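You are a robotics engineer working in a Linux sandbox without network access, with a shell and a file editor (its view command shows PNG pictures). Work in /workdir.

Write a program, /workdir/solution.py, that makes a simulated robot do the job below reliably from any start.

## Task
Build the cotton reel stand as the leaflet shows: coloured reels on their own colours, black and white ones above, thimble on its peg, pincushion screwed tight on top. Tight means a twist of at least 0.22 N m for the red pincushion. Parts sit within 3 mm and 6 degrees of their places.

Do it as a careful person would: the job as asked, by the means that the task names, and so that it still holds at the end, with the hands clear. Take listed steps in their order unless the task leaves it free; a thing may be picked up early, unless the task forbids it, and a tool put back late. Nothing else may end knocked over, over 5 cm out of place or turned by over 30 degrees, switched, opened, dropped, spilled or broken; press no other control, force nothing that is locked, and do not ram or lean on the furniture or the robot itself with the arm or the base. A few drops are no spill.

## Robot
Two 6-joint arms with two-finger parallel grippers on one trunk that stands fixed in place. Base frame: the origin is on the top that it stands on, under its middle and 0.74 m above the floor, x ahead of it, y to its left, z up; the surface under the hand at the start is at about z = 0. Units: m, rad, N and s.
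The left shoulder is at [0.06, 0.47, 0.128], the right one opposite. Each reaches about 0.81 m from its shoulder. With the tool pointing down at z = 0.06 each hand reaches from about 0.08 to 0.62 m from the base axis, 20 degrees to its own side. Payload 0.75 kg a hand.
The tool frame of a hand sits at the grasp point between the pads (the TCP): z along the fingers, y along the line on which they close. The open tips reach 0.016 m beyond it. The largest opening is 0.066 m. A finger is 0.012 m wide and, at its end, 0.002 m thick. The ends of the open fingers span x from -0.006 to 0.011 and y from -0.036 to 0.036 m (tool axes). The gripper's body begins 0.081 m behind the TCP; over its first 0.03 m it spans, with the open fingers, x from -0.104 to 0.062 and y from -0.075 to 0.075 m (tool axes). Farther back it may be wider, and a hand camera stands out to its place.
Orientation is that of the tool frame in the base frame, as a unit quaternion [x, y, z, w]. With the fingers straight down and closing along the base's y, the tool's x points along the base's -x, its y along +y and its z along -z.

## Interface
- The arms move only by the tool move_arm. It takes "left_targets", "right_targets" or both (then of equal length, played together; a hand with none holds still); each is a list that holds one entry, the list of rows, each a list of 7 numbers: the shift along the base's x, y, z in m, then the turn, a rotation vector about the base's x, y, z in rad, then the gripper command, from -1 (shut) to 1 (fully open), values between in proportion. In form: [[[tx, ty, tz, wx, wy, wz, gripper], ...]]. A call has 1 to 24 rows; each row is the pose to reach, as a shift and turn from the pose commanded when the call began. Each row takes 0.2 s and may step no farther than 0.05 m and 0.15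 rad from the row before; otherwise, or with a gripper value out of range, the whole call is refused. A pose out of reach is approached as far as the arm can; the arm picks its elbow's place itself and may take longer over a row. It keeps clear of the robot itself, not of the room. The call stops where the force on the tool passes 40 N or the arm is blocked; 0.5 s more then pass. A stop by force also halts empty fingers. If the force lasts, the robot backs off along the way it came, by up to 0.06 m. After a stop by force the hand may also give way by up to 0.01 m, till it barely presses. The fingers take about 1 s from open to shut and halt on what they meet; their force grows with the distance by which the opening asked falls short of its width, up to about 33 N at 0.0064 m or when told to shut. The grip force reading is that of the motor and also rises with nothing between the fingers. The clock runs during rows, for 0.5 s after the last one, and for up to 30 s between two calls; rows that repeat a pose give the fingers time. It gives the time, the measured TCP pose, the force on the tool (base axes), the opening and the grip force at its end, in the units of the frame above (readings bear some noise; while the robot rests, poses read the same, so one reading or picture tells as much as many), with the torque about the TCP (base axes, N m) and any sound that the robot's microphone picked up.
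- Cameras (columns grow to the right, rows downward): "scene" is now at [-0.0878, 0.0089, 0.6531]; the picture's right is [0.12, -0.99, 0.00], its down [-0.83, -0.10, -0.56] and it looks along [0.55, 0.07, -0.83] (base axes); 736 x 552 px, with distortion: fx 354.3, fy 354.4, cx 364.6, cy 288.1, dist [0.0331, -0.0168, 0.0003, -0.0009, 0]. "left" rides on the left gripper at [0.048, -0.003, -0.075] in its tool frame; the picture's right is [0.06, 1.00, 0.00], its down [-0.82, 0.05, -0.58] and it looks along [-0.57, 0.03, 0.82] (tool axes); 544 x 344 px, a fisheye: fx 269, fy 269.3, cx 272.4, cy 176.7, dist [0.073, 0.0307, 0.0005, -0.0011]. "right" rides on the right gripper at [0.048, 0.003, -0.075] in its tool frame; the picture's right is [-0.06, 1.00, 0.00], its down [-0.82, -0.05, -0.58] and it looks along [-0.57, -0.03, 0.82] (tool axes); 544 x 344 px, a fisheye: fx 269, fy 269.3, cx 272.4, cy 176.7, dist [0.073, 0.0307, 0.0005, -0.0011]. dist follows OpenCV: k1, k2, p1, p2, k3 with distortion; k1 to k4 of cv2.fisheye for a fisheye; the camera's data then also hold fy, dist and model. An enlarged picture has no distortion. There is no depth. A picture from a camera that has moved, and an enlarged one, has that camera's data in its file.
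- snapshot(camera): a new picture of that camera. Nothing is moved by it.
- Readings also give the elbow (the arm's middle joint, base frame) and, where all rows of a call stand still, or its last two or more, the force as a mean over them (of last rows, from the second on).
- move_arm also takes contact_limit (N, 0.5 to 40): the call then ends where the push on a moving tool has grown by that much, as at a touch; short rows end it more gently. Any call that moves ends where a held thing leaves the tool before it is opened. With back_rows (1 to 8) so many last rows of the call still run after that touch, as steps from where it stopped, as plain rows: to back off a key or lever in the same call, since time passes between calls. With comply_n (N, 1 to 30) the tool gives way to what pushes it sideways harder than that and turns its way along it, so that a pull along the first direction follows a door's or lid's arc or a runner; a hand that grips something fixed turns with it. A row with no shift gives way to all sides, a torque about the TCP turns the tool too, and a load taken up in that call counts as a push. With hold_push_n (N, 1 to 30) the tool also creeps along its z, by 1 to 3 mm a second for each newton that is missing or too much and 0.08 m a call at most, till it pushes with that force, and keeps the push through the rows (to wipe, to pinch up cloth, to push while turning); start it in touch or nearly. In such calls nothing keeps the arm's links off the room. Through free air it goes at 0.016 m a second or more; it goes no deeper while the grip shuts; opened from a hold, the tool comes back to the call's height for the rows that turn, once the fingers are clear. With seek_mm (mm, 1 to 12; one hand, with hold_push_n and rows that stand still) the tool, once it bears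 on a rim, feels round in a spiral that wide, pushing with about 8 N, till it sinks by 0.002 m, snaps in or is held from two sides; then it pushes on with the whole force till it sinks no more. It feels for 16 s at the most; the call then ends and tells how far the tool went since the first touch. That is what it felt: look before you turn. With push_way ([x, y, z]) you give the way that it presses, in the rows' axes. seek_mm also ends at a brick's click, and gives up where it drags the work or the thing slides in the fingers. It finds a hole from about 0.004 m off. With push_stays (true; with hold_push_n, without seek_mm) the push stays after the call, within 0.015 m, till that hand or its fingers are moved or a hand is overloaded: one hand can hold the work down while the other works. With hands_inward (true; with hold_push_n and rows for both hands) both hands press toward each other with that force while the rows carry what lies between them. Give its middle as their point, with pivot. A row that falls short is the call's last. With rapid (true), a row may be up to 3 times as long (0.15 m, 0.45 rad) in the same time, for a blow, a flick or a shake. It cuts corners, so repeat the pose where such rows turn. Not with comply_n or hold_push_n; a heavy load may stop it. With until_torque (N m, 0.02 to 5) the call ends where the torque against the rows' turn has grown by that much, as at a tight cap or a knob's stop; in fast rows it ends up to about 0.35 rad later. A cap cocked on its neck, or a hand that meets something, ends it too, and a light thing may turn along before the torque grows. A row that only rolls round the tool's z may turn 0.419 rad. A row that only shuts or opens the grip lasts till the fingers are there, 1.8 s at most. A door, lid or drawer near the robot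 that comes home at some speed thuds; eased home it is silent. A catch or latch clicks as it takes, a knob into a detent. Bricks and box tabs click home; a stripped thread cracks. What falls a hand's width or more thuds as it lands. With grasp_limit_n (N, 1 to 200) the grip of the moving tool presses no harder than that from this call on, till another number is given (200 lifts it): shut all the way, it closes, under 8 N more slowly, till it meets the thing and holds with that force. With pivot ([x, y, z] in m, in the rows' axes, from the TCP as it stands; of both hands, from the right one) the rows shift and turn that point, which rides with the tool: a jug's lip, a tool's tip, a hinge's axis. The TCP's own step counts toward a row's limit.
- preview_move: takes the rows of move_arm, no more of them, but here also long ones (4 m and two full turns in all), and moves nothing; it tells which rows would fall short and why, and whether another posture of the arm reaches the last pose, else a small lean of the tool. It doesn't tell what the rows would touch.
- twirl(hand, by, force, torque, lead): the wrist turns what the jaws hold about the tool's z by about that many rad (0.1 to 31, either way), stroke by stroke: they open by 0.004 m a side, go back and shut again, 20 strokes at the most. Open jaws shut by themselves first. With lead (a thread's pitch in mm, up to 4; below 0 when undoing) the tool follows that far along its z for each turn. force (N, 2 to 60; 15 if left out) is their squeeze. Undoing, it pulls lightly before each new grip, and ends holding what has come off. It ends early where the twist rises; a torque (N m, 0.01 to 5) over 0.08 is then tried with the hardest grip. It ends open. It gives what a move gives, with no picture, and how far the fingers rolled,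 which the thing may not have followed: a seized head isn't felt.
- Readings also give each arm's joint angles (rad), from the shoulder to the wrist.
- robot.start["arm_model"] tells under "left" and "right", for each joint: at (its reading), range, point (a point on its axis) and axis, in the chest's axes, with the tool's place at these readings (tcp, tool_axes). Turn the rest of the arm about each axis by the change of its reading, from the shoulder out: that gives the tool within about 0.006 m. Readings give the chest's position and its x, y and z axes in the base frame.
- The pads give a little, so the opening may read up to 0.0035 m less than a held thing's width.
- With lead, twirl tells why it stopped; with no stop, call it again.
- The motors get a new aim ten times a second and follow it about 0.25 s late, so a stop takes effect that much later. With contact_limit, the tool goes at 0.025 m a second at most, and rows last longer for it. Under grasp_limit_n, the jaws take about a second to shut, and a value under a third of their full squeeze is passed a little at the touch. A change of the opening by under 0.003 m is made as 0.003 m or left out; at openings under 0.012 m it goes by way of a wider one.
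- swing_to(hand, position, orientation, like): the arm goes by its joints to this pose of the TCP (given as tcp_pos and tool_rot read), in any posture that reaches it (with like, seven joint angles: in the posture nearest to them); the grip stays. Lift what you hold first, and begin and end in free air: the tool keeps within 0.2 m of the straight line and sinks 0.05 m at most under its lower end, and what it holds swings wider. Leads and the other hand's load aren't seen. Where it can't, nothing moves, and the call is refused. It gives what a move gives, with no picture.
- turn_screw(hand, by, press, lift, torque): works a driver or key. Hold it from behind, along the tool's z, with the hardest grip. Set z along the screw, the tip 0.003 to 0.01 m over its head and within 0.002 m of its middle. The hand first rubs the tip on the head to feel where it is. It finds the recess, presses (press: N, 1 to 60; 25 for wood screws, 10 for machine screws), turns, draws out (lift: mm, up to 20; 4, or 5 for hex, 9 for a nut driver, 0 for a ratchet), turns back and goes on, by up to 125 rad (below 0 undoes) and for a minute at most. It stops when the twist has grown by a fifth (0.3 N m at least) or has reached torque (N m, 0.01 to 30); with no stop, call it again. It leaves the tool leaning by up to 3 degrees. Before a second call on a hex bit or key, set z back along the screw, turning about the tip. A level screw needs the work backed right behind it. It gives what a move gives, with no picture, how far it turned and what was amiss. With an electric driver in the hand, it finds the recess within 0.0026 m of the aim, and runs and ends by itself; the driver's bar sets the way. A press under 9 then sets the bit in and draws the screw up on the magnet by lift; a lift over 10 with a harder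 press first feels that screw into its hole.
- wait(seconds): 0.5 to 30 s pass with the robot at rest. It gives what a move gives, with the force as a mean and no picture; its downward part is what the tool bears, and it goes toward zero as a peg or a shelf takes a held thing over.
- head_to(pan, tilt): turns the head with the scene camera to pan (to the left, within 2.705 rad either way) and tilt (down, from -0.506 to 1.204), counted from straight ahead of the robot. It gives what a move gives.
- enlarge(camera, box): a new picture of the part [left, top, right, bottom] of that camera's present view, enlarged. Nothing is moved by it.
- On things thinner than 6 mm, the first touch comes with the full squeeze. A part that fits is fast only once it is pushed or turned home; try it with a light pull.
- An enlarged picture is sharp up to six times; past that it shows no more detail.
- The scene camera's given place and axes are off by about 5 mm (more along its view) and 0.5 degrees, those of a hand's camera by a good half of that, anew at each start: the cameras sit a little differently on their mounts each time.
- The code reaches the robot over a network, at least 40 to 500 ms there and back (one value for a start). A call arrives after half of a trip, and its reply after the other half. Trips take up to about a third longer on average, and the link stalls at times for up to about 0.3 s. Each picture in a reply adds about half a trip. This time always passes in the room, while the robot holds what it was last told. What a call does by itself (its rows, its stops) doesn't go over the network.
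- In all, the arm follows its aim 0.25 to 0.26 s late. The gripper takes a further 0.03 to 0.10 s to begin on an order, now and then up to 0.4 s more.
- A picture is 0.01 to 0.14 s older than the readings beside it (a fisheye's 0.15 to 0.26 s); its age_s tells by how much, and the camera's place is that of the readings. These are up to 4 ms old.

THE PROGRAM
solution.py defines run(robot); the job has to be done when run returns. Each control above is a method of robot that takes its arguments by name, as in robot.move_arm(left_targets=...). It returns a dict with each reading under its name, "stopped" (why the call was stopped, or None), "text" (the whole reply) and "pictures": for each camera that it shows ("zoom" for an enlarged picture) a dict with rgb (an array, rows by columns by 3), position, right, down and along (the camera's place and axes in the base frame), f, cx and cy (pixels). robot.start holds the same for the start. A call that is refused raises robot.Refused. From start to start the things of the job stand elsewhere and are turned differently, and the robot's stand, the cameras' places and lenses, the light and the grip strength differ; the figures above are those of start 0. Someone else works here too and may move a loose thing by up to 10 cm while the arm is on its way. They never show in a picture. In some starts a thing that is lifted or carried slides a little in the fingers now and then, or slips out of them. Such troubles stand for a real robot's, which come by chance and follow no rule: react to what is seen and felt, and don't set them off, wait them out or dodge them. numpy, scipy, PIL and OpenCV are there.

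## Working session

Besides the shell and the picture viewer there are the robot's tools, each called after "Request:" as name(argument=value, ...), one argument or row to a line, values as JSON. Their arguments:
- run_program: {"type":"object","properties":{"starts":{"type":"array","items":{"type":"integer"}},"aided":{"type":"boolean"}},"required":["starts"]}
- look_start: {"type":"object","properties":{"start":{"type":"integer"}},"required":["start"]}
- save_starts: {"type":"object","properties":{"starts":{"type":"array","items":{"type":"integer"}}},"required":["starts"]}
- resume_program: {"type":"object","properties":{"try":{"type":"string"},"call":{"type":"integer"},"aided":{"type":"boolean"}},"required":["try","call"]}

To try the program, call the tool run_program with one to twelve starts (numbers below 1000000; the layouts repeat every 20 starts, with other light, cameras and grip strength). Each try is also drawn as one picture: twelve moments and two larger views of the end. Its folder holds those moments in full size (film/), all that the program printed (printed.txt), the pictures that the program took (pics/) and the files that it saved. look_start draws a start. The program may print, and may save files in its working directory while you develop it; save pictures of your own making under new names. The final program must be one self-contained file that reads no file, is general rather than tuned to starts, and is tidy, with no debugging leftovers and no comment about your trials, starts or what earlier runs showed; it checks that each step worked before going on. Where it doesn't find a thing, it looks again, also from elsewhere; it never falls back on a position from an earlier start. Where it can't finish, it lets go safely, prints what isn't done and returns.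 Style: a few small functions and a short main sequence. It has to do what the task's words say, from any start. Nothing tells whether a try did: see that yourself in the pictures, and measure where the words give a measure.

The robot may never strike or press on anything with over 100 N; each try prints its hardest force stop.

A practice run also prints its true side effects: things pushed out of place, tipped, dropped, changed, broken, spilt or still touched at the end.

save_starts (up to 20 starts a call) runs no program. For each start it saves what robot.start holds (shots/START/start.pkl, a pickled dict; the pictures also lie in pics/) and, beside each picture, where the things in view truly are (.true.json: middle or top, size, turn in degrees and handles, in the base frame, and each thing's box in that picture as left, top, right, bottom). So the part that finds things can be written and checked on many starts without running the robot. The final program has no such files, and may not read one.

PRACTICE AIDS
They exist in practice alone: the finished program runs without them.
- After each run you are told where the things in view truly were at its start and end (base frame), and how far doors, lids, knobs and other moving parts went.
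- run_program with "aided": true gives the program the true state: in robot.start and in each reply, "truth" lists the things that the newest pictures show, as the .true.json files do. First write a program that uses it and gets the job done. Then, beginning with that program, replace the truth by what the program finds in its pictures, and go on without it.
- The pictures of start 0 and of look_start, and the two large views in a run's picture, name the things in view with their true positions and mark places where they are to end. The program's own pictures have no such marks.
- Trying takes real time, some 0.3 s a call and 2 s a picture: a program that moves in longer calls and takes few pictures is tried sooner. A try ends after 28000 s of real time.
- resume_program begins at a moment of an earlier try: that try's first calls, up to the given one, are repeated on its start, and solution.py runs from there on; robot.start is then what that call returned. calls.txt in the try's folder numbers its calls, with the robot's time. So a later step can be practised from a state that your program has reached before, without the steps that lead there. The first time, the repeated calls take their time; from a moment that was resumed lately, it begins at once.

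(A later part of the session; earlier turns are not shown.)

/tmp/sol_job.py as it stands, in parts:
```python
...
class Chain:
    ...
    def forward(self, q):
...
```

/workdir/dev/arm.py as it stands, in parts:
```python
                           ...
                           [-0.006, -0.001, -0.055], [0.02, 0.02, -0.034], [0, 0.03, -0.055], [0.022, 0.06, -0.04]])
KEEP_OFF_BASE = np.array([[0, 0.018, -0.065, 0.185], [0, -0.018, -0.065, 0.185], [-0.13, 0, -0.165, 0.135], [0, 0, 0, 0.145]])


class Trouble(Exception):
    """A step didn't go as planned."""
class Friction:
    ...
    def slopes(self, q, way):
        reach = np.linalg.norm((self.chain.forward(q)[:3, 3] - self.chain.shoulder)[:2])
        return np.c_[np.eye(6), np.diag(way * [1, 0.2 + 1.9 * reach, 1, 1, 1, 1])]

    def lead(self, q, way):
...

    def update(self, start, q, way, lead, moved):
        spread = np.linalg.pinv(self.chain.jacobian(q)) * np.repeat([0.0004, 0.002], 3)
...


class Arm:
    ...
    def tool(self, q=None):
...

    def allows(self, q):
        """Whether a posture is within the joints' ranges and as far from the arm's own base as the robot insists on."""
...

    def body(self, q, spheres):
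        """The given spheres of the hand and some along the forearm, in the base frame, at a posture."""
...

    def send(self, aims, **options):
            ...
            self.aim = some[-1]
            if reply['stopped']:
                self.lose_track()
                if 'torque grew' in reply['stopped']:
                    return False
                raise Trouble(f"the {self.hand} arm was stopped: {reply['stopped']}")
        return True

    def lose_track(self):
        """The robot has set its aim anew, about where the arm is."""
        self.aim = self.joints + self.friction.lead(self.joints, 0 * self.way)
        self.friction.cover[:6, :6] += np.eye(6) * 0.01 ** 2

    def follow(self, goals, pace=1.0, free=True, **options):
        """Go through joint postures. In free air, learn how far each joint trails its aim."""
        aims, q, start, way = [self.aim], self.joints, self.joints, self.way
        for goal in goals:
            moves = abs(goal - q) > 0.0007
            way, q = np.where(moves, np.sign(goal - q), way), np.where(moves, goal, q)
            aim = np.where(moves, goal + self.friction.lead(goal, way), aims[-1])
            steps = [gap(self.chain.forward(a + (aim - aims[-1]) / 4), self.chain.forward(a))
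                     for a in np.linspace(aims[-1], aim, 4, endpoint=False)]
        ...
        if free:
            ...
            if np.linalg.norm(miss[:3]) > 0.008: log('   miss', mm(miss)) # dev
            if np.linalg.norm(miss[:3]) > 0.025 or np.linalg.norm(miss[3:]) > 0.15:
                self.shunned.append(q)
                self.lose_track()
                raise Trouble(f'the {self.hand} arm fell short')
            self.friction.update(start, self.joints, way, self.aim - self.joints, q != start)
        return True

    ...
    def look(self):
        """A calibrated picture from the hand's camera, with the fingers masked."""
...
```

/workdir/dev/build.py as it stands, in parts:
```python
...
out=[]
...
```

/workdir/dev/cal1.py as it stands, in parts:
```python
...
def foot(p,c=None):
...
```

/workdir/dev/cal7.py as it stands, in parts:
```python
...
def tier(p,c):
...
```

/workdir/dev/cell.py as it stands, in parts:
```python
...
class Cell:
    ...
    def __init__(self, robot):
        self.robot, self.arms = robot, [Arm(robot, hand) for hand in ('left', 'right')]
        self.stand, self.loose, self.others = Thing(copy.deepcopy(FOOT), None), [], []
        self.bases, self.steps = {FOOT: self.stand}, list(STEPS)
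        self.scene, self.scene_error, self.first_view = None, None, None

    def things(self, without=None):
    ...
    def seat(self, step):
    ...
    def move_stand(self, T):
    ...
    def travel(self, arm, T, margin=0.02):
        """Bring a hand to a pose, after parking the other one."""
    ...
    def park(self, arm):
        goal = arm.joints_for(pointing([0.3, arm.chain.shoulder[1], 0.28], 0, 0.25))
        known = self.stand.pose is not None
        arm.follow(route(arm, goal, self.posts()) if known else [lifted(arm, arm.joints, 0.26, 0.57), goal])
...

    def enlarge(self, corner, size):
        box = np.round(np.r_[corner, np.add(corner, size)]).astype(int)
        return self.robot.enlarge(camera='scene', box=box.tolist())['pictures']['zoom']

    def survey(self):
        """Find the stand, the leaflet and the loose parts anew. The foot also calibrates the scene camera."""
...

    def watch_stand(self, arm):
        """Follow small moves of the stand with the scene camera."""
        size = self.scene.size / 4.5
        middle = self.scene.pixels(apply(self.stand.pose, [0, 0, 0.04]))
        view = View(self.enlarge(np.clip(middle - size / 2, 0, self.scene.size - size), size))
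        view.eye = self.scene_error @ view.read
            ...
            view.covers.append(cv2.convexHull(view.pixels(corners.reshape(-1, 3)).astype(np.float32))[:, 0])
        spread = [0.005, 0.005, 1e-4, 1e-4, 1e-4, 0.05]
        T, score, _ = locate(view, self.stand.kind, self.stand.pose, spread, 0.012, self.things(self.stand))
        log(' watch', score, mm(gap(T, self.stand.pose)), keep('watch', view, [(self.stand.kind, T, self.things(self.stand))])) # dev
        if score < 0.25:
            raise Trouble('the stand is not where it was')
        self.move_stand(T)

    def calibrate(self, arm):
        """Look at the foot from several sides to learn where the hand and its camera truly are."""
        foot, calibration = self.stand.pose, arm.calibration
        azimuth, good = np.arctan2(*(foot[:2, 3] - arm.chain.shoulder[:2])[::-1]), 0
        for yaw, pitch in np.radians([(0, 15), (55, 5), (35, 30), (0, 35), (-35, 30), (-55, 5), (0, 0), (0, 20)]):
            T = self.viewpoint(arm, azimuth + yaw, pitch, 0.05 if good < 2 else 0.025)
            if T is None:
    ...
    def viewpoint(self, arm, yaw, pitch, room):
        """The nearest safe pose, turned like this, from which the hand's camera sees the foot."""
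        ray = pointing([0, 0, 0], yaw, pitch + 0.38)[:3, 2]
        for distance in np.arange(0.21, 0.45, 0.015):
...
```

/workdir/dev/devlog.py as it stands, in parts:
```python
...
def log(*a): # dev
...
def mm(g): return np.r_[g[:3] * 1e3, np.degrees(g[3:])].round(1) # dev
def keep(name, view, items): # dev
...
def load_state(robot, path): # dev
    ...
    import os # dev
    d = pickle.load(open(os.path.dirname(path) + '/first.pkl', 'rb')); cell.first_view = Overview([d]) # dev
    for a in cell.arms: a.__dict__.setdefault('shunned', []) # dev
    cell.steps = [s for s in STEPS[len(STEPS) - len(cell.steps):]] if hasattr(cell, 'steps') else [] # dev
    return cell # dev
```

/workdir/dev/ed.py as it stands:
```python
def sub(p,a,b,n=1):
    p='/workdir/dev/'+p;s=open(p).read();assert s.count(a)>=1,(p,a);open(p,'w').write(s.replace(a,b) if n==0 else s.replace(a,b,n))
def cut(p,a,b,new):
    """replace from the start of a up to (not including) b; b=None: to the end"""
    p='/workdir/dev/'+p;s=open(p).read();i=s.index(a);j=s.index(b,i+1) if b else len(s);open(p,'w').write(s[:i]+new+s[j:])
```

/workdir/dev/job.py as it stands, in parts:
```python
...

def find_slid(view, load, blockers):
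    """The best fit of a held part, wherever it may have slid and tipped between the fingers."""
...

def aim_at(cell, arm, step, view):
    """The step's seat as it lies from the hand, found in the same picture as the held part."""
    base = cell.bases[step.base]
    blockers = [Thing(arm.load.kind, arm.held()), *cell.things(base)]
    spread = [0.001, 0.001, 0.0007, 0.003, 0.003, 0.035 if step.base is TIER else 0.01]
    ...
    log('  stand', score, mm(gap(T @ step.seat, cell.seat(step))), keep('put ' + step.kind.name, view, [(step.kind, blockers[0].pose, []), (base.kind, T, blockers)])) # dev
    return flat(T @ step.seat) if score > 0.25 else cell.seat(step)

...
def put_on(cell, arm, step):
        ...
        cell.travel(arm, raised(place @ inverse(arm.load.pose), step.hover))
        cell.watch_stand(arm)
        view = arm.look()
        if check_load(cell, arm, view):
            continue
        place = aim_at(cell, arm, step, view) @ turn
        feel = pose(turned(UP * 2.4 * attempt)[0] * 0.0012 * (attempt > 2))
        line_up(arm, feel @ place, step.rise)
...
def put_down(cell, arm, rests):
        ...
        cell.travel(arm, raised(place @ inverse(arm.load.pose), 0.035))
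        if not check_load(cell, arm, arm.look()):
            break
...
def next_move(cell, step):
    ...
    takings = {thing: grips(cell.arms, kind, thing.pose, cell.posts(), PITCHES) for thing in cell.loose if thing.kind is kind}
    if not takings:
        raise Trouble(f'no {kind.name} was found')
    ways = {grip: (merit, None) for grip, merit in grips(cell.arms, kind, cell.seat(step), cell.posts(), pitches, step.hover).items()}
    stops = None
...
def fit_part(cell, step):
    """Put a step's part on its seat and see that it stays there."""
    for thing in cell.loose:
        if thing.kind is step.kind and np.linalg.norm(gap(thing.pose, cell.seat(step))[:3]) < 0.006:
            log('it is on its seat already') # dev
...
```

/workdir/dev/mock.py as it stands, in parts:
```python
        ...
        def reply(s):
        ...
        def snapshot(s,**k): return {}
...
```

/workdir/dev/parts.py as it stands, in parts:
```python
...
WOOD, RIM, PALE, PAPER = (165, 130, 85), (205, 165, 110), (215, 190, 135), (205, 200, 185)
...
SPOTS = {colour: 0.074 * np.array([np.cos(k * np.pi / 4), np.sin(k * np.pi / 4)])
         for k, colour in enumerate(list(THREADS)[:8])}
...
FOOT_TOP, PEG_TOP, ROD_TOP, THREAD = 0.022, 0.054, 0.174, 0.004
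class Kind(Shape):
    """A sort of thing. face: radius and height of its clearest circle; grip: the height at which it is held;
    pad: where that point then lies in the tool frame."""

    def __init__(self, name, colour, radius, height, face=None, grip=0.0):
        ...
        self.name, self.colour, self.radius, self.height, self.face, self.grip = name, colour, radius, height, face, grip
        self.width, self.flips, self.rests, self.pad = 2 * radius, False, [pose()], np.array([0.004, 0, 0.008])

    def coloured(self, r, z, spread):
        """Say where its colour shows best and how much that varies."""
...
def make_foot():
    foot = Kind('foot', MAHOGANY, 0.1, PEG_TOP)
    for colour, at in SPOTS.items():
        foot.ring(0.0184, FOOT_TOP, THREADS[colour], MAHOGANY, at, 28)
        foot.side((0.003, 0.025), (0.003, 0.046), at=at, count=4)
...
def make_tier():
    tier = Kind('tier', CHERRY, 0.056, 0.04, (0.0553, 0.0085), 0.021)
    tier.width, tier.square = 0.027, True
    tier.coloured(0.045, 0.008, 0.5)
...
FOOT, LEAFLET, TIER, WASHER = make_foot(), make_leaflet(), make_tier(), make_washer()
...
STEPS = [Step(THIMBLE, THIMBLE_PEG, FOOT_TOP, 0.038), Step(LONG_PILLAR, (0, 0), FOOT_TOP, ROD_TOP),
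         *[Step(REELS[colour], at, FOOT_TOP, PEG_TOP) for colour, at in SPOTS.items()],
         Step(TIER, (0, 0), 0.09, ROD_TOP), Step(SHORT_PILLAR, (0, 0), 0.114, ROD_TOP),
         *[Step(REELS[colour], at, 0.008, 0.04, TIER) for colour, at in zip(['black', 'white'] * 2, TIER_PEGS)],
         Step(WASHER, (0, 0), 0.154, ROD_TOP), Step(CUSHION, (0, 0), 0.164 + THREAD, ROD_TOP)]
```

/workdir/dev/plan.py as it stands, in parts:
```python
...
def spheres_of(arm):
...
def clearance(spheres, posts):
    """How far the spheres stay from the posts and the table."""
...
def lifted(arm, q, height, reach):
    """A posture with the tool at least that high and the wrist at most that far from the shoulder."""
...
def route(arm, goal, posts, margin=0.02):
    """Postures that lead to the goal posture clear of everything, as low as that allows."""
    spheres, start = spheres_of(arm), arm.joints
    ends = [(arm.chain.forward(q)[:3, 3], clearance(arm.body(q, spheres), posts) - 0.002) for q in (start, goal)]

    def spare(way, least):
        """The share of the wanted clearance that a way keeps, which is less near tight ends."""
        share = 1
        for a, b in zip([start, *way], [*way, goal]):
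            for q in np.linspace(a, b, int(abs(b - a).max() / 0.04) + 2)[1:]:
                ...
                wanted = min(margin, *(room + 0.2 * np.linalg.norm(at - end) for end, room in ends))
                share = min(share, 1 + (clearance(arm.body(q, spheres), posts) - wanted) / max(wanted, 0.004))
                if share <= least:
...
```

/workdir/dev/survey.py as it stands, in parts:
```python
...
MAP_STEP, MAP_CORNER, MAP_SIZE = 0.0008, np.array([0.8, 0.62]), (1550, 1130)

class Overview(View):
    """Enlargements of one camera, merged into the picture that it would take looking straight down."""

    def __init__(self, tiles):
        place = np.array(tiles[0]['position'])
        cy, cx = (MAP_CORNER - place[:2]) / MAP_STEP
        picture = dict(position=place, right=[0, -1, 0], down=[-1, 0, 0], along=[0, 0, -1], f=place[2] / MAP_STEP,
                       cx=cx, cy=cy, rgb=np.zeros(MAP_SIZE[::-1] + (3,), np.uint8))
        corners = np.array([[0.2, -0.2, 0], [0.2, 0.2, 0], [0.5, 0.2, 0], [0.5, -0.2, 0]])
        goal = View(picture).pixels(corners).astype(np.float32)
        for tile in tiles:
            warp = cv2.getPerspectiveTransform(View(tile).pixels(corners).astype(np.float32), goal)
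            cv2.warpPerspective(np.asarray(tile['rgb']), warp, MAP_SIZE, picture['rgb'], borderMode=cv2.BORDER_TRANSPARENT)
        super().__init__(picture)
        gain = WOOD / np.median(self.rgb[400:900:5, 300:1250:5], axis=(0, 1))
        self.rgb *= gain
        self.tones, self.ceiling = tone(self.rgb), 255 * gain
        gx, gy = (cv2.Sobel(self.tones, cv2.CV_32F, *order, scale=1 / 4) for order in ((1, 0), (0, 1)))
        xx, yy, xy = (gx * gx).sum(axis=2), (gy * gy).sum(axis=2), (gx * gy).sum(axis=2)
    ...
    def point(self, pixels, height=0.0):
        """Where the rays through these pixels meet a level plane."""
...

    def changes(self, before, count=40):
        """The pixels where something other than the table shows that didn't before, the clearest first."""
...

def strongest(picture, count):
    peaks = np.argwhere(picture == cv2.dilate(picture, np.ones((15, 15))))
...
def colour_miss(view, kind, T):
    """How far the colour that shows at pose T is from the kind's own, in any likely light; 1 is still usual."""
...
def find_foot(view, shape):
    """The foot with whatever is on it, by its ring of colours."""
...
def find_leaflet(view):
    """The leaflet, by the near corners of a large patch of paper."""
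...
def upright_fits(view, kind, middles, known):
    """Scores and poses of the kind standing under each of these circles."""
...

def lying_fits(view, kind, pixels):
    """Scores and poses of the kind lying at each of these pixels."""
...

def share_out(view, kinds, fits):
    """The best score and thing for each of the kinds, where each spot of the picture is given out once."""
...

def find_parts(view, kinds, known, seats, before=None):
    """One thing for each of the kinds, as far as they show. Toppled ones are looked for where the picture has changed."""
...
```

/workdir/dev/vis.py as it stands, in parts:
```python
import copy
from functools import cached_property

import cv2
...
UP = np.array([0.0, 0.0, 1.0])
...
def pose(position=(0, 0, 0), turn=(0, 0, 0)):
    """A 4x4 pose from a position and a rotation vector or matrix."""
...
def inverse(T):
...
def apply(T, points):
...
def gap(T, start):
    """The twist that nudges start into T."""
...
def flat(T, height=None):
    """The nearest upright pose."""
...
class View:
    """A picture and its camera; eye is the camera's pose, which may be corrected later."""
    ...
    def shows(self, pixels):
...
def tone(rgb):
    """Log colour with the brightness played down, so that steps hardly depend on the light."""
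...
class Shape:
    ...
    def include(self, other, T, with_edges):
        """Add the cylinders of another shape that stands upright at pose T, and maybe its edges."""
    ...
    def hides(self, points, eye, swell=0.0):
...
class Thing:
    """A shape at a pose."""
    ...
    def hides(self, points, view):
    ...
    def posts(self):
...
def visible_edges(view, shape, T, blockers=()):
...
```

View /tmp/m.png

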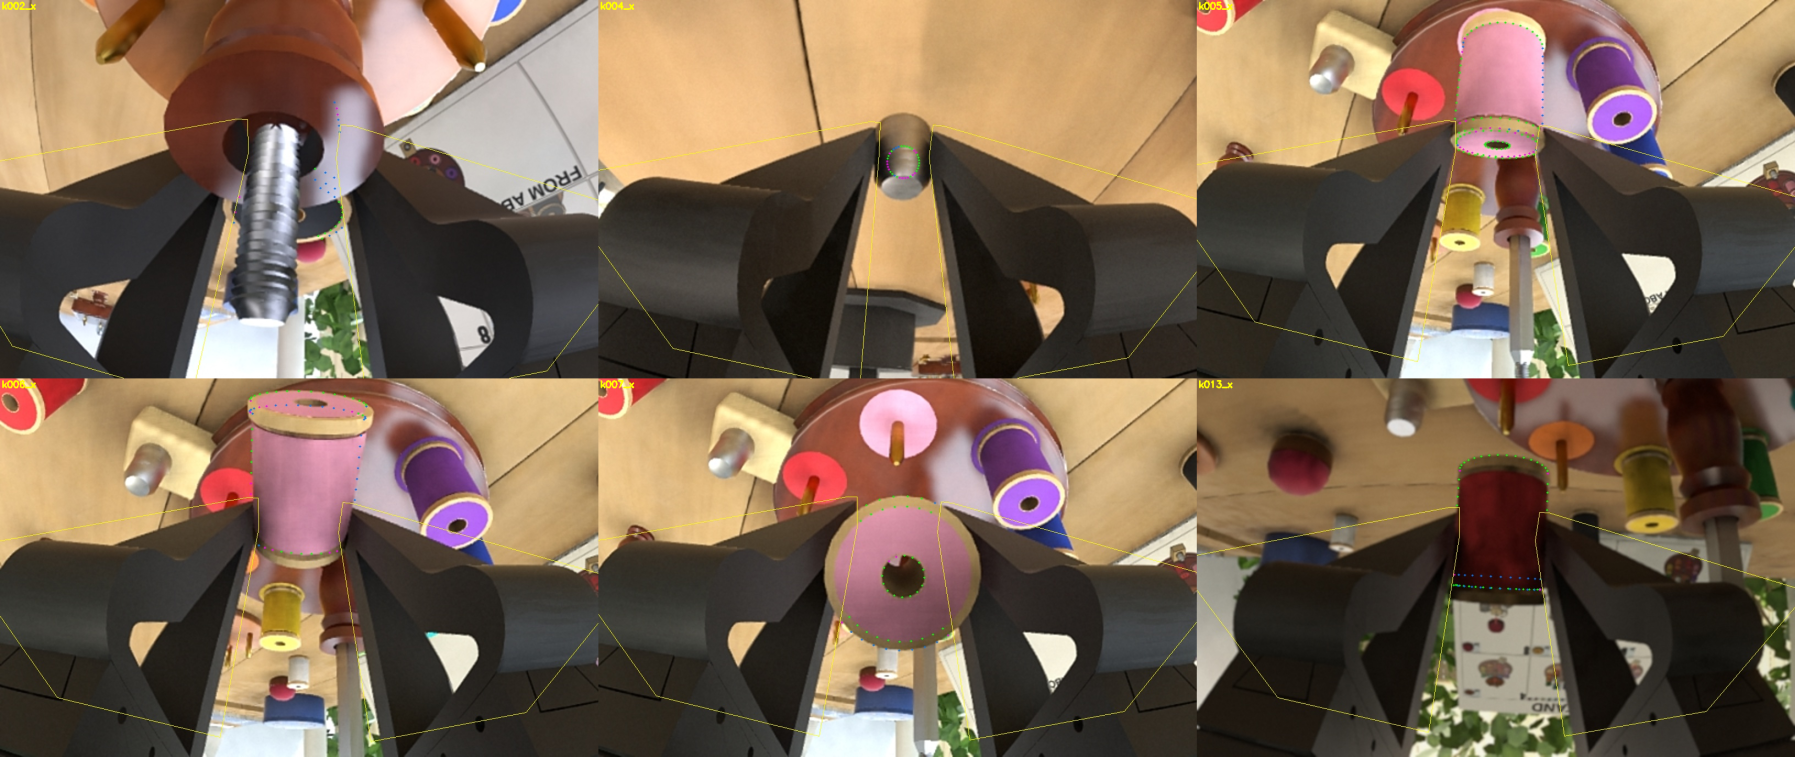

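```bash
cd /workdir/dev && python3 - <<'E'
from ed import *
# --- arm: keep-outs, clips
sub('arm.py','''KEEP_OFF_BASE = np.array([[0, 0.018, -0.065, 0.185], [0, -0.018, -0.065, 0.185], [-0.13, 0, -0.165, 0.135], [0, 0, 0, 0.145]])
''','''KEEP_OFF_BASE = np.array([[0, 0.018, -0.065, 0.185], [0, -0.018, -0.065, 0.185], [-0.13, 0, -0.165, 0.135], [0, 0, 0, 0.145]])
KEEP_OFF_TRUNK = np.array([[-0.013, 0, -0.075, 0.184]])
''')
cut('arm.py','    def allows(self, q):','    def body(','''    def leeway(self, q):
        """How much farther the hand is from the arm's base and from the trunk than the robot insists on."""
        T = self.chain.forward(q)
        return min((np.linalg.norm(apply(T, spheres[:, :3]) - middle, axis=1) - spheres[:, 3]).min() for spheres, middle in
                   ((KEEP_OFF_BASE, [*self.chain.shoulder[:2], 0.04]), (KEEP_OFF_TRUNK, [0.006, 0, -0.044])))

    def allows(self, q):
        in_range = np.all(q > self.low) and np.all(q < self.high)
        return in_range and self.leeway(q) > 0 and all(abs(q - other).max() > 0.15 for other in self.shunned)

''')
cut('arm.py','            if reply[\'stopped\']:','    def follow(','''            if reply['stopped']:
                self.lose_track(0)
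                if 'torque grew' in reply['stopped']:
                    return False
                raise Trouble(f"the {self.hand} arm was stopped: {reply['stopped']}")
            if 'out of reach' in reply['text']:
                self.fall_short(aims[-1])
        return True

    def lose_track(self, way):
        """The robot has set its aim anew, about where the arm is."""
        self.friction.forget_bias()
        self.aim = self.joints + self.friction.lead(self.joints, way)

    def fall_short(self, q):
        self.shunned.append(q)
        self.lose_track(self.way)
        raise Trouble(f'the {self.hand} arm fell short')

''')
sub('arm.py','''                self.shunned.append(q)
                self.lose_track()
                raise Trouble(f'the {self.hand} arm fell short')
            self.friction''','''                self.fall_short(q)
            self.friction''')
sub('arm.py','np.linalg.norm(miss[:3]) > 0.025 or np.linalg.norm(miss[3:]) > 0.15','np.linalg.norm(miss[:3]) > 0.035 or np.linalg.norm(miss[3:]) > 0.2')
sub('arm.py','''np.diag(way * [1, 0.2 + 1.9 * reach, 1, 1, 1, 1])]''','''np.diag(way * np.array([1, 0.2 + 1.9 * reach, 1, 1, 1, 1]))]''')
sub('arm.py','''    def update(self, start, q, way, lead, moved):''','''    def forget_bias(self):
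        self.state[:6], self.cover[:6], self.cover[:, :6] = 0, 0, 0
        self.cover[:6, :6] = np.eye(6) * 0.015 ** 2

    def update(self, start, q, way, lead, moved):''')
sub('plan.py','''    spheres, start = spheres_of(arm), arm.joints
    ends = [(arm.chain.forward(q)[:3, 3], clearance(arm.body(q, spheres), posts) - 0.002) for q in (start, goal)]
''','''    spheres, start = spheres_of(arm), arm.joints

    def room_at(q):
        return min(clearance(arm.body(q, spheres), posts), arm.leeway(q) + 0.01)

    ends = [(arm.chain.forward(q)[:3, 3], room_at(q) - 0.002) for q in (start, goal)]
''')
sub('plan.py','1 + (clearance(arm.body(q, spheres), posts) - wanted)','1 + (room_at(q) - wanted)')
# --- in-hand plausibility
cut('job.py','def find_slid(','def aim_at(','''def between_fingers(kind, T):
    """Whether a part's axis, at this pose in the tool frame, passes between the pads."""
    x, _, z = apply(T, np.outer(np.linspace(0, kind.height, 15), UP)).T
    return np.any((abs(x - 0.004) < 0.01) & (z < 0.016))


def find_slid(view, load, blockers):
    """The best fit of a held part, wherever it may have slid and tipped between the fingers."""
    weight, pad = np.diag(1 / np.square([0.004, 0.001, 0.004, 0.03, 0.12, 0.03])), load.kind.pad
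    fits = [(pose(pad + [x, 0, z], [0, tip, 0]) @ pose(-pad) @ load.pose, 0, None) for tip in np.radians(range(-72, 73, 12))
            for x in np.arange(-0.016, 0.017, 0.004) for z in np.arange(-0.016, 0.025, 0.004)]
    for count, spreads in ((None, (5,)), (60, (5, 4, 3)), (10, (4, 3, 2.5, 2, 1.5, 1.5, 1.5))):
        fits = [refine(view, load.kind, T, T, weight, blockers, spreads) for T, _, _ in fits[:count]]
        fits = sorted((fit for fit in fits if between_fingers(load.kind, fit[0])), key=lambda fit: -fit[1])
    return fits[:1]


def check_load(cell, arm, view):
    """See how the part sits in the fingers. Says whether it was made out, and whether it has slid or tipped by much."""
    load, eye, back = arm.load, view.eye, inverse(arm.tool())
    view.eye, blockers = back @ eye, [Thing(base.kind, back @ base.pose) for base in cell.bases.values()]
    T, score, _ = locate(view, load.kind, load.pose, [0.0015, 0.001, 0.0015, 0.02, 0.03, 0.02], 0.003, blockers)
    firm = score # dev
    if score < 0.58:
        T, score, _ = max([(T, score + 0.08, None), *find_slid(view, load, blockers)], key=lambda fit: fit[1])
    view.eye, change = eye, gap(T, load.pose)
    log('  load', firm, score, mm(change), 'w', arm.width * 1e3, keep('load ' + load.kind.name, view, [(load.kind, arm.tool() @ T, list(cell.bases.values()))]) if firm < 0.45 else '') # dev
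    if score < 0.3:
        return False, False
    load.pose = T
    return True, np.linalg.norm(change[:3]) > 0.005 or np.linalg.norm(change[3:]) > 0.09


''')
sub('job.py','''def aim_at(cell, arm, step, view):
    """The step's seat as it lies from the hand, found in the same picture as the held part."""
    base = cell.bases[step.base]
''','''def aim_at(cell, arm, step, view, watched):
    """The step's seat as it lies from the hand, found in the same picture as the held part."""
    base = cell.bases[step.base]
''')
sub('job.py','''    return flat(T @ step.seat) if score > 0.25 else cell.seat(step)''','''    if score < 0.3 and not watched:
        raise Trouble('the stand is not where it was')
    return flat(T @ step.seat) if score > 0.25 else cell.seat(step)''')
sub('job.py','''        cell.watch_stand(arm)
        view = arm.look()
        if check_load(cell, arm, view):
            continue
        place = aim_at(cell, arm, step, view) @ turn
''','''        watched, view = cell.watch_stand(arm), arm.look()
        seen, slid = check_load(cell, arm, view)
        if attempt and not seen:
            break
        if slid:
            continue
        place = aim_at(cell, arm, step, view, watched) @ turn
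''')
sub('job.py','''        if not check_load(cell, arm, arm.look()):''','''        if not check_load(cell, arm, arm.look())[1]:''')
sub('cell.py','''        """Follow small moves of the stand with the scene camera."""''','''        """Follow small moves of the stand with the scene camera. Says whether the arm left enough of it in view."""''')
sub('cell.py','''        spread = [0.005, 0.005, 1e-4, 1e-4, 1e-4, 0.05]
''','''        if len(visible_edges(view, self.stand.kind, self.stand.pose, self.things(self.stand))[0]) < 60:
            log(' watch blind') # dev
            return False
        spread = [0.005, 0.005, 1e-4, 1e-4, 1e-4, 0.05]
''')
sub('cell.py','''            raise Trouble('the stand is not where it was')
        self.move_stand(T)
''','''            raise Trouble('the stand is not where it was')
        self.move_stand(T)
        return True
''')
E
cd .. && grep -h -E " (stand|watch) " runs/020_*/log.txt | awk '{print $2, int($3*20)/20}' | sort | uniq -c | tr '\n' ';'; cat > /tmp/t.py <<'E'
import sys;sys.path.insert(0,'/workdir/dev')
from st import *
import re
S=load();out=[]
for f in sorted(glob.glob('/workdir/runs/020_*/log.txt')):
    run=f.split('/')[-2]
    for l in open(f):
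        m=re.search(r'== step (\d+)',l)
        if m: step=int(m[1])%100
        m=re.search(r' watch (\S+) (\[.*\]) k(\d+)',l)
        if m:
            v,items=view(S,run,int(m[3]));foot=S.make_foot()
            for st in S.STEPS[:min(step,10)]: foot.include(st.kind,st.seat,True)
            kinds={k.name:k for k in [S.FOOT,S.LEAFLET]+[s.kind for s in S.STEPS]}
            n=len(S.visible_edges(v,foot,items[0][1],[S.Thing(kinds[a],p) for a,p in items[0][2]])[0])
            out.append((n,m[1],m[2],run,step))
for o in sorted(out)[7:32]: print(*o)
E
python3 dev/build.py job; python3 /tmp/t.py
```

```text
      8 TROUBLE 0;     10 stand 0;      5 stand 0.3;      9 stand 0.35;      9 stand 0.4;     21 stand 0.45;     37 stand 0.5;     42 stand 0.55;     35 stand 0.6;     19 stand 0.65;     15 stand 0.7;      7 stand 0.75;      4 stand 0.8;      1 watch 0;      7 watch 0.2;      1 watch 0.3;      2 watch 0.4;      8 watch 0.45;     66 watch 0.5;     80 watch 0.55;     34 watch 0.6;     15 watch 0.65;      9 watch 0.7;      9 watch 0.75;      5 watch 0.8;built 1628 lines
16 0.22 [ 0.2  1.2 -0.  -0.   0.  -0. ] 020_start1 0
19 0.31 [ 0.   1.  -0.  -0.   0.  -0.8] 020_start14 0
24 0.41 [ 0.1  0.1  0.  -0.   0.   0.2] 020_start4 0
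41 0.49 [ 0.   0.  -0.  -0.   0.  -0.1] 020_start6 0
42 0.46 [ 0.1  0.1  0.  -0.  -0.   0. ] 020_start3 0
49 0.65 [-0.1 -0.1  0.  -0.  -0.  -0.1] 020_start2 6
61 0.76 [ 0.  0. -0.  0.  0.  0.] 020_start2 5
67 0.58 [0.1 0.  0.  0.  0.  0. ] 020_start12 0
76 0.62 [ 0.3 -0.  -0.   0.   0.  -0.1] 020_start5 0
124 0.67 [ 0.1  0.  -0.  -0.   0.  -0. ] 020_start0 0
133 0.42 [-0.1  0.  -0.  -0.  -0.  -0.1] 020_start15 8
136 0.71 [ 0.1 -0.  -0.  -0.   0.   0. ] 020_start19 0
138 0.75 [ 0. -0. -0.  0.  0. -0.] 020_start2 4
143 0.57 [-0.  -0.1  0.  -0.  -0.  -0.1] 020_start6 8
146 0.69 [-0.1  0.  -0.   0.  -0.   0.1] 020_start3 2
155 0.84 [ 0.1 -0.   0.   0.   0.   0. ] 020_start2 0
159 0.74 [ 0.1  0.  -0.  -0.   0.   0. ] 020_start15 0
169 0.56 [-0.1  0.2 -0.   0.  -0.   0.2] 020_start0 2
195 0.66 [ 0.  -0.1  0.   0.  -0.  -0.1] 020_start3 2
199 0.55 [ 1.1 -0.7  0.   0.  -0.  -0.2] 020_start2 7
204 0.74 [-0.  0. -0.  0.  0.  0.] 020_start18 3
219 0.45 [-0.1 -0.3  0.  -0.   0.  -0.3] 020_start15 8
230 0.59 [-0.8  0.8 -0.   0.  -0.   0.8] 020_start3 8
243 0.63 [-0. -0.  0.  0. -0. -0.] 020_start19 2
248 0.64 [-0.8  0.5 -0.  -0.   0.  -0.1] 020_start15 8
```

```bash
cd /workdir && for f in runs/020_*/log.txt; do awk -v f=$f '/== step/{s=$4} $2=="stand" && $3<0.4 {print substr(f,10,8), s, $0}' $f; done | cut -c1-120; for f in runs/020_*/log.txt; do awk -v f=$f '/== step/{s=$4} $2=="stand" && (s==11||s==16||s==17) {print substr(f,10,8), s, $0}' $f; done | cut -c1-120 | sort -k2,2n
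```

```text
start0/l 1  135   stand 0.00 [0. 0. 0. 0. 0. 0.] k021
start0/l 10  661   stand 0.00 [0. 0. 0. 0. 0. 0.] k068
start0/l 12  742   stand 0.30 [-0.8 -0.8 -0.  -0.   0.  -0.8] k076
start12/ 1  136   stand 0.00 [0. 0. 0. 0. 0. 0.] k021
start12/ 7  531   stand 0.38 [-0.1  0.1  0.1 -0.1  0.   0. ] k054
start14/ 1  159   stand 0.00 [0. 0. 0. 0. 0. 0.] k021
start14/ 14  855   stand 0.33 [-0.6 -0.8  0.3  0.  -0.   1. ] k077
start15/ 14  791   stand 0.37 [ 0.9  1.1  0.5  0.   0.  -2. ] k079
start18/ 1  155   stand 0.00 [0. 0. 0. 0. 0. 0.] k023
start2/l 1  170   stand 0.00 [0. 0. 0. 0. 0. 0.] k024
start2/l 10  719   stand 0.00 [0. 0. 0. 0. 0. 0.] k069
start2/l 115 1209   stand 0.39 [0.6 0.5 0.2 0.  0.  2.1] k113
start2/l 16 1263   stand 0.39 [-0.1  0.7 -0.2 -0.  -0.   0.2] k117
start2/l 17 1308   stand 0.38 [-0.4  0.6 -0.2 -0.1  0.  -0.2] k121
start3/l 1  163   stand 0.00 [0. 0. 0. 0. 0. 0.] k024
start3/l 17 1169   stand 0.34 [-1.9  0.2 -0.   0.  -0.1 -0.2] k111
start4/l 17 1276   stand 0.37 [ 0.5 -0.9  0.   0.1  0.1 -0.4] k116
start5/l 1  137   stand 0.00 [0. 0. 0. 0. 0. 0.] k021
start5/l 10  517   stand 0.00 [0. 0. 0. 0. 0. 0.] k059
start5/l 12  613   stand 0.38 [ 0.5 -0.7  0.4 -0.  -0.   0.1] k067
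start5/l 14  721   stand 0.30 [ 0.1 -0.1  0.3 -0.  -0.  -0.3] k077
start5/l 117  885   stand 0.33 [-1.1 -0.2 -0.2  0.1 -0.1 -0.3] k091
start6/l 12  811   stand 0.37 [ 0.6 -0.3  0.3 -0.  -0.   0.1] k072
start6/l 14  908   stand 0.37 [-0.6 -0.9  0.5  0.  -0.   2.3] k080
start0/l 11  707   stand 0.58 [ 0.4 -0.4 -0.1  0.   0.   0.1] k072
start14/ 11  717   stand 0.50 [-1.1  0.5 -0.3 -0.   0.   0. ] k065
start15/ 11  653   stand 0.48 [ 0.4 -0.4 -0.3  0.   0.1  0.2] k067
start18/ 11  649   stand 0.54 [ 0.1 -0.2 -0.3 -0.   0.   0.1] k067
start2/l 11  782   stand 0.45 [-0.2  0.5 -0.1  0.  -0.   0.3] k073
start3/l 11  654   stand 0.51 [-1.2  0.2 -0.3  0.   0.1 -0.1] k068
start4/l 11  672   stand 0.56 [ 0.2 -0.7 -0.4  0.   0.  -0.4] k065
start5/l 11  567   stand 0.52 [-0.8  0.5 -0.4 -0.   0.   0.3] k063
start6/l 11  765   stand 0.58 [ 0.2  0.4 -0.4 -0.   0.   0.2] k068
start0/l 16  973   stand 0.53 [-0.1 -0.8  0.1  0.1  0.   0.4] k095
start14/ 16  962   stand 0.46 [-0.8  0.3  0.1  0.  -0.  -0.1] k085
start15/ 16  924   stand 0.49 [ 1.3 -0.8 -0.1  0.1  0.1  0. ] k087
start18/ 16  868   stand 0.54 [-0.1  0.3 -0.1  0.   0.1 -0.1] k087
start2/l 16 1263   stand 0.39 [-0.1  0.7 -0.2 -0.  -0.   0.2] k117
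start3/l 16 1113   stand 0.50 [ 0.3  0.6 -0.  -0.1  0.   0.4] k107
start4/l 16 1226   stand 0.50 [ 1.1  0.3  0.2 -0.1  0.1  0.1] k112
start5/l 16  811   stand 0.51 [-0.8 -0.7 -0.5  0.1 -0.1  0.4] k085
start6/l 16 1006   stand 0.52 [-0.5 -0.1 -0.   0.1  0.1  0.1] k088
start0/l 17 1016   stand 0.49 [ 0.9 -1.2 -0.3  0.1  0.1 -0.1] k099
start14/ 17 1028   stand 0.40 [-0.9  0.4  0.1  0.  -0.1  0.1] k089
start15/ 17  974   stand 0.45 [ 0.8 -0.8 -0.1  0.1  0.   0.2] k091
start18/ 17  925   stand 0.42 [ 0.2 -0.1 -0.3 -0.   0.  -0.1] k091
start18/ 17  975   stand 0.41 [-1.   0.3 -0.1 -0.1 -0.1 -0.1] k094
start2/l 17 1308   stand 0.38 [-0.4  0.6 -0.2 -0.1  0.  -0.2] k121
start3/l 17 1169   stand 0.34 [-1.9  0.2 -0.   0.  -0.1 -0.2] k111
start4/l 17 1276   stand 0.37 [ 0.5 -0.9  0.   0.1  0.1 -0.4] k116
start6/l 17 1041   stand 0.53 [ 0.   0.2 -0.2  0.  -0.   0.2] k092
```

```bash
cd /workdir/dev && python3 - <<'E'
from ed import *
sub('cell.py','[0]) < 60:','[0]) < 35:')
cut('survey.py','class Overview(View):','        self.tones, self.ceiling','''class Overview(View):
    """Views from one place, merged into the picture that a camera there would take looking straight down."""

    def __init__(self, views):
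        place, rgb = views[0].eye[:3, 3], np.zeros(MAP_SIZE[::-1] + (3,), np.uint8)
        rows, columns = np.mgrid[5:MAP_SIZE[1]:10, 5:MAP_SIZE[0]:10] * MAP_STEP
        for view in views:
            pixels = view.pixels(np.dstack([MAP_CORNER[0] - rows, MAP_CORNER[1] - columns, 0 * rows])).astype(np.float32)
            shown = cv2.resize(view.shows(pixels).astype(np.float32), MAP_SIZE) > 0.999
            rgb[shown] = cv2.remap(np.asarray(view.data['rgb']), cv2.resize(pixels, MAP_SIZE), None, cv2.INTER_LINEAR)[shown]
        near = rgb[400:900:5, 300:1250:5]
        rgb[~rgb.any(axis=2)] = table = np.median(near[near.any(axis=2)], axis=0)
        cy, cx = (MAP_CORNER - place[:2]) / MAP_STEP
        super().__init__(dict(position=place, right=[0, -1, 0], down=[-1, 0, 0], along=[0, 0, -1],
                              f=place[2] / MAP_STEP, cx=cx, cy=cy, rgb=rgb))
        gain = WOOD / table
        self.rgb *= gain
''')
cut('survey.py','    def changes(self, before','def strongest','''    def patches(self, colour, before, count=40):
        """The pixels of small patches that show neither the table nor what they did before, the likest to a colour first."""
        new = np.min([np.linalg.norm(self.tones - other, axis=2) for other in [tone(WOOD)] + [view.tones for view in before]], axis=0)
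        weight = np.minimum(new, 0.3) * (0.3 + np.exp(-np.sum((self.tones - tone(colour)) ** 2, axis=2) / 0.3))
        return strongest(cv2.GaussianBlur(weight, (0, 0), 9) - 0.7 * cv2.GaussianBlur(weight, (0, 0), 27), count)


''')
cut('survey.py','def lying_fits(','def share_out','''def fallen_fits(view, kind, pixels, known):
    """Scores and poses of the kind resting on the table or the stand, at the first pixels that nothing known fills."""
    floors = [(thing.pose[:2, 3], thing.kind.radius, thing.pose[2, 3] + thing.kind.floor) for thing in known if thing.kind.floor]
    spots = []
    for pixel in pixels:
        floor = max([0] + [top for at, r, top in floors if np.linalg.norm(view.point(pixel, top + 0.012)[:2] - at) < r])
        if not any(thing.hides(view.point(pixel, floor + 0.005)[None], view)[0] for thing in known):
            spots.append((pixel, floor))
    for pixel, floor in spots[:6]:
        lift, lean = (0.003, 0.1) if floor else (0.001, 0.02)
        for rest in kind.rests:
            middle = apply(rest, UP * kind.height / 2)[2]
            for yaw in np.radians(range(0, 90 if kind.square else 1 if rest[2, 2] > 0.9 else 180 if kind.flips else 360, 20)):
                guess = pose(view.point(pixel, floor + middle) - UP * middle, UP * yaw) @ rest
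                T, score, _ = locate(view, kind, guess, [0.01, 0.01, lift, lean, lean, 0.2], 0.012, known)
                yield score * np.exp(-0.2 * colour_miss(view, kind, T) ** 2), T


''')
cut('survey.py','def find_parts(',None,'''def find_parts(view, kinds, known, seats, before=()):
    """A score and a thing for each of the kinds, as far as they show: standing, on their seats or fallen."""
    circles = {face: view.circles(*face) for face in {kind.face for kind in kinds}}
    fits = {kind: list(upright_fits(view, kind, circles[kind.face], known)) for kind in set(kinds)}
    for seat in seats:
        T, score, _ = locate(view, seat.kind, seat.pose, [0.001, 0.001, 0.001, 0.01, 0.01, 0.04], 0.003, known)
        log('  on seat?', score, colour_miss(view, seat.kind, T)) # dev
        if score > 0.3:
            fits[seat.kind].append((score, T))
    sure = [thing for score, thing in share_out(view, kinds, fits) if score > 0.4]
    for kind in fits:
        if kinds.count(kind) > sum(thing.kind is kind for thing in sure):
            fits[kind] += fallen_fits(view, kind, view.patches(kind.colour, before), known + sure)
    found = share_out(view, kinds, fits)
    log('found', *['%s%s %.2f' % (t.kind.name[:3], '' if t.pose[2, 2] > .9 and t.pose[2, 3] < .01 else '(FALLEN %.0f)' % (1e3 * t.pose[2, 3]), s) for s, t in found]) # dev
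    return found
''')
sub('parts.py','''[pose()], np.array([0.004, 0, 0.008])
''','''[pose()], np.array([0.004, 0, 0.008])
        self.floor = None
''')
sub('parts.py','''    pad: where that point then lies in the tool frame."""''','''    pad: where that point then lies in the tool frame; floor: the height of its top, if things can lie on it."""''')
sub('parts.py','''    for colour, at in SPOTS.items():
        foot.ring''','''    foot.floor = FOOT_TOP
    for colour, at in SPOTS.items():
        foot.ring''')
sub('parts.py','tier.width, tier.square = 0.027, True','tier.width, tier.square, tier.floor = 0.027, True, 0.008')
sub('cell.py','''        self.stand, self.loose, self.others = Thing(copy.deepcopy(FOOT), None), [], []
        self.bases, self.steps = {FOOT: self.stand}, list(STEPS)
        self.scene, self.scene_error, self.first_view = None, None, None
''','''        self.bases, self.loose, self.others, self.steps = {}, [], [], list(STEPS)
        self.stand, self.scene, self.scene_error, self.first_view = None, None, np.eye(4), None
''')
cut('cell.py','        known = self.stand.pose is not None','    def enlarge(','''        arm.follow(route(arm, goal, self.posts()) if self.stand else [lifted(arm, arm.joints, 0.26, 0.57), goal])
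        arm.parked = True

    def overview(self):
        for arm in self.arms:
            if not arm.parked:
                self.park(arm)
        size = self.scene.size
        view = Overview([self.enlarge(np.array([left, top]) * size, 0.283 * size)
                         for top in np.linspace(0.235, 0.706, 3) for left in np.linspace(0, 0.717, 4)])
        view.eye = self.scene_error @ view.read
        return view

''')
sub('cell.py',"        return self.robot.enlarge(camera='scene', box=box.tolist())['pictures']['zoom']","        return View(self.robot.enlarge(camera='scene', box=box.tolist())['pictures']['zoom'])")
sub('cell.py',"view = View(self.enlarge(np.clip(middle - size / 2, 0, self.scene.size - size), size))","view = self.enlarge(np.clip(middle - size / 2, 0, self.scene.size - size), size)")
cut('cell.py','    def survey(self):','    def watch_stand','''    def find_stand(self):
        """Turn the head till the foot shows. As it is known to stand flat, it also calibrates the scene camera."""
        for pan, tilt in ((0, 1.0), (0, 0.85), (0.35, 1.0), (-0.35, 1.0)):
            self.robot.head_to(pan=pan, tilt=tilt)
            self.scene = View(self.robot.snapshot(camera='scene')['pictures']['scene'])
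            self.first_view = self.overview()
            T, score, _ = find_foot(self.first_view, FOOT)
            if score > 0.4:
                self.stand = self.bases[FOOT] = Thing(copy.deepcopy(FOOT), flat(T, 0))
                self.scene_error = self.stand.pose @ inverse(T)
                return
        raise Trouble('the foot was not found')

    def survey(self):
        """Find the stand, the leaflet and the loose parts anew."""
        if not self.stand:
            self.find_stand()
        view, above = self.overview(), [base for base in self.bases.values() if base is not self.stand]
        guesses = self.stand.pose, flat(find_foot(view, self.stand.kind)[0], 0)
        fits = [locate(view, self.stand.kind, T, [0.01, 0.01, 1e-4, 1e-4, 1e-4, 0.1], 0.02, above) for T in guesses]
        T, score, _ = max(fits, key=lambda fit: fit[1])
        log('survey foot', [round(float(f[1]), 2) for f in fits], mm(gap(T, self.stand.pose))) # dev
        if score < 0.25:
            raise Trouble('the stand was not found')
        self.move_stand(T)
        self.loose, self.others = [], find_leaflet(view) or self.others
        for score, thing in find_parts(view, self.missing(), self.things(), self.next_seat(), [self.first_view]):
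            if score > 0.3:
                self.loose.append(thing)
        log('survey', len(self.loose), 'missing', [k.name for k in self.missing()], keep('map', view, [(t.kind, t.pose, []) for t in self.things()])) # dev

    def missing(self):
        """The kinds of the parts that are still needed, but neither known to lie about nor in a hand."""
        kinds = [step.kind for step in self.steps]
        for thing in self.loose + [arm.load for arm in self.arms if arm.load]:
            kinds.remove(thing.kind)
        return kinds

    def next_seat(self):
        return [Thing(step.kind, self.seat(step)) for step in self.steps[:1] if step.kind in self.missing()]

    def search(self, kind):
        """Look for a missing part with the hands' cameras, from all round the stand."""
        best = (0.25, None)
        for arm, yaw, pitch in itertools.product(self.arms, (0, 1, -1), (0.05, 0.45)):
            T = self.viewpoint(arm, yaw, pitch, 0.04)
            if T is not None and best[0] < 0.4:
                self.travel(arm, T, margin=0.03)
                view = Overview([arm.look()])
                best = max([best, *find_parts(view, [kind], self.things(), self.next_seat())], key=lambda found: found[0])
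                log(' search', arm.hand, yaw, pitch, best[0], keep('search', view, [(kind, best[1].pose, [])] if best[1] else [])) # dev
        if best[1] is None:
            raise Trouble(f'no {kind.name} was found')
        self.loose.append(best[1])

''')
sub('cell.py','''        foot, calibration = self.stand.pose, arm.calibration
        azimuth, good = np.arctan2(*(foot[:2, 3] - arm.chain.shoulder[:2])[::-1]), 0
''','''        foot, calibration, good = self.stand.pose, arm.calibration, 0
''')
sub('cell.py','self.viewpoint(arm, azimuth + yaw,','self.viewpoint(arm, yaw,')
sub('cell.py','''        """The nearest safe pose, turned like this, from which the hand's camera sees the foot."""
''','''        """The nearest safe pose from which the hand's camera sees the foot; yaw counts from the way that the arm points."""
        yaw += np.arctan2(*(self.stand.pose[:2, 3] - arm.chain.shoulder[:2])[::-1])
''')
sub('vis.py','import copy\n','import copy\nimport itertools\n')
sub('job.py','''    if not takings:
        raise Trouble(f'no {kind.name} was found')
''','')
sub('job.py','''    for thing in cell.loose:
        if thing.kind is step.kind and''','''    if not any(thing.kind is step.kind for thing in cell.loose):
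        cell.search(step.kind)
    for thing in cell.loose:
        if thing.kind is step.kind and''')
sub('devlog.py',"cell.first_view = Overview([d]) # dev","cell.first_view = Overview([View(d)]) # dev")
sub('devlog.py',"    cell.steps = [s for s in STEPS[len(STEPS) - len(cell.steps):]]","    cell.stand.kind.floor = FOOT_TOP # dev\n    if TIER in cell.bases: cell.bases[TIER].kind.floor = .008 # dev\n    cell.steps = [s for s in STEPS[len(STEPS) - len(cell.steps):]]")
E
cat ed.py; cd ..; python3 dev/build.py job; ls runs/020_start0 | grep -v -E "^k|^state"; head -c 600 runs/020_start0/printed.txt
```

```text
def sub(p,a,b,n=1):
    p='/workdir/dev/'+p;s=open(p).read();assert s.count(a)>=1,(p,a);open(p,'w').write(s.replace(a,b) if n==0 else s.replace(a,b,n))
def cut(p,a,b,new):
    """replace from the start of a up to (not including) b; b=None: to the end"""
    p='/workdir/dev/'+p;s=open(p).read();i=s.index(a);j=s.index(b,i+1) if b else len(s);open(p,'w').write(s[:i]+new+s[j:])
built 1664 lines
calls.txt
film
film.png
first.pkl
log.txt
pics
printed.txt
solution.py
The stand is built and the pincushion is tight.
```

```bash
cd /workdir && cat > dev/t_find.py <<'E'
import sys;sys.path.insert(0,'/workdir/dev')
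from st import *
import re,time
S=load();os.makedirs('/tmp/tl',exist_ok=True);os.chdir('/tmp/tl')
class R: n=0
if 'a' in sys.argv:
  for s in (0,5):
    st,pics,_=pickle.load(open(f'/workdir/runs/007_start{s}/log.pkl','rb'))
    t=time.time();v=S.Overview([S.View(p) for p in pics[1:]]);print('map %.1fs'%(time.time()-t))
    T,sc,_=S.find_foot(v,S.FOOT);v.eye=S.flat(T,0)@S.inverse(T)@v.read;known=[S.Thing(S.FOOT,S.flat(T,0))]+S.find_leaflet(v)
    print(sc,len(known));f=S.find_parts(v,[x.kind for x in S.STEPS],known,[],[v]);S.keep('x',v,[(t.kind,t.pose,[]) for _,t in f])
if 'b' in sys.argv:
    c=S.load_state(R(),'/workdir/runs/020_start12/state207.pkl')
    v0,_=view(S,'020_start12',57);v=S.Overview([S.View(v0.data)]);v.eye=v0.eye@S.inverse(v0.read)@v.read
    c.loose=[];t=time.time();f=S.find_parts(v,c.missing(),c.things(),c.next_seat(),[c.first_view]);print(time.time()-t,f[0][1].pose,S.keep('x',v,[(t.kind,t.pose,c.things()) for _,t in f]))
if 'c' in sys.argv:
  S.log=lambda *a:None
  for s,ks in ((12,(2,5,11)),(3,(3,10))):
    c=S.load_state(R(),f'/workdir/runs/020_start{s}/state00.pkl')
    for k in ks:
        h,_=view(S,f'020_start{s}',k);v=S.Overview([h]);row=[];t=time.time()
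        for thing in c.loose[::2]:
            shown=h.shows(h.pixels(S.apply(thing.pose,[[0,0,0],[0,0,thing.kind.height]]))).all()
            f=S.find_parts(v,[thing.kind],c.things(thing),[])
            row.append('%s%s:%s'%(thing.kind.name[:3],'*' if shown else '','%.2f/%.0f'%(f[0][0],1e3*np.linalg.norm(f[0][1].pose[:3,3]-thing.pose[:3,3])) if f else '-'))
        print(s,k,'%.0fs'%(time.time()-t),*row,S.keep('x',v,[]),flush=True)
E
python3 dev/t_find.py a b c | cut -c1-250
```

```text
map 0.6s
0.77712964909557 2
found thi 0.68 lon 0.65 yel 0.53 gre 0.63 tea 0.69 blu 0.59 pur 0.63 pin 0.46 red 0.64 ora 0.61 tie 0.67 sho 0.61 bla 0.61 whi 0.48 bla 0.59 whi 0.56 was 0.51 pin 0.45
map 0.5s
0.8193276818783498 2
found thi 0.66 lon 0.61 yel 0.45 gre 0.65 tea 0.60 blu 0.55 pur 0.59 pin 0.44 red 0.54 ora 0.61 tie 0.61 sho 0.55 bla 0.58 whi 0.56 bla 0.58 whi 0.59 was 0.55 pin 0.47
  on seat? 0.07987228535354263 2.356670842184096
found pin(FALLEN 37) 0.29 red 0.68 ora 0.57 tie 0.50 sho 0.58 bla 0.65 whi 0.60 bla 0.59 whi 0.56 was 0.59 pin 0.47
12.31207799911499 [[-0.014 -0.857 -0.516  0.358]
 [ 0.023 -0.516  0.856 -0.036]
 [-1.     0.     0.027  0.037]
 [ 0.     0.     0.     1.   ]] k003
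12 2 90s thi:0.41/184 yel:- tea:- pur*:0.44/6 red:- tie*:0.22/20 bla*:- bla:- was:0.31/388 k004
12 5 103s thi:0.42/144 yel:- tea:- pur:- red:- tie*:- bla:- bla:- was:0.30/397 k005
12 11 105s thi:0.40/266 yel:- tea:- pur:- red:- tie:- bla*:- bla:- was:0.31/393 k006
3 3 79s thi:0.36/169 yel:- tea*:0.48/1 pur:- red*:0.67/3 tie:- bla:- bla:- was:0.32/598 k007
3 10 91s thi*:0.37/179 yel*:0.24/423 tea*:0.51/9 pur:- red*:0.24/31 tie:0.22/364 bla:- bla:- was*:0.27/451 k008
```

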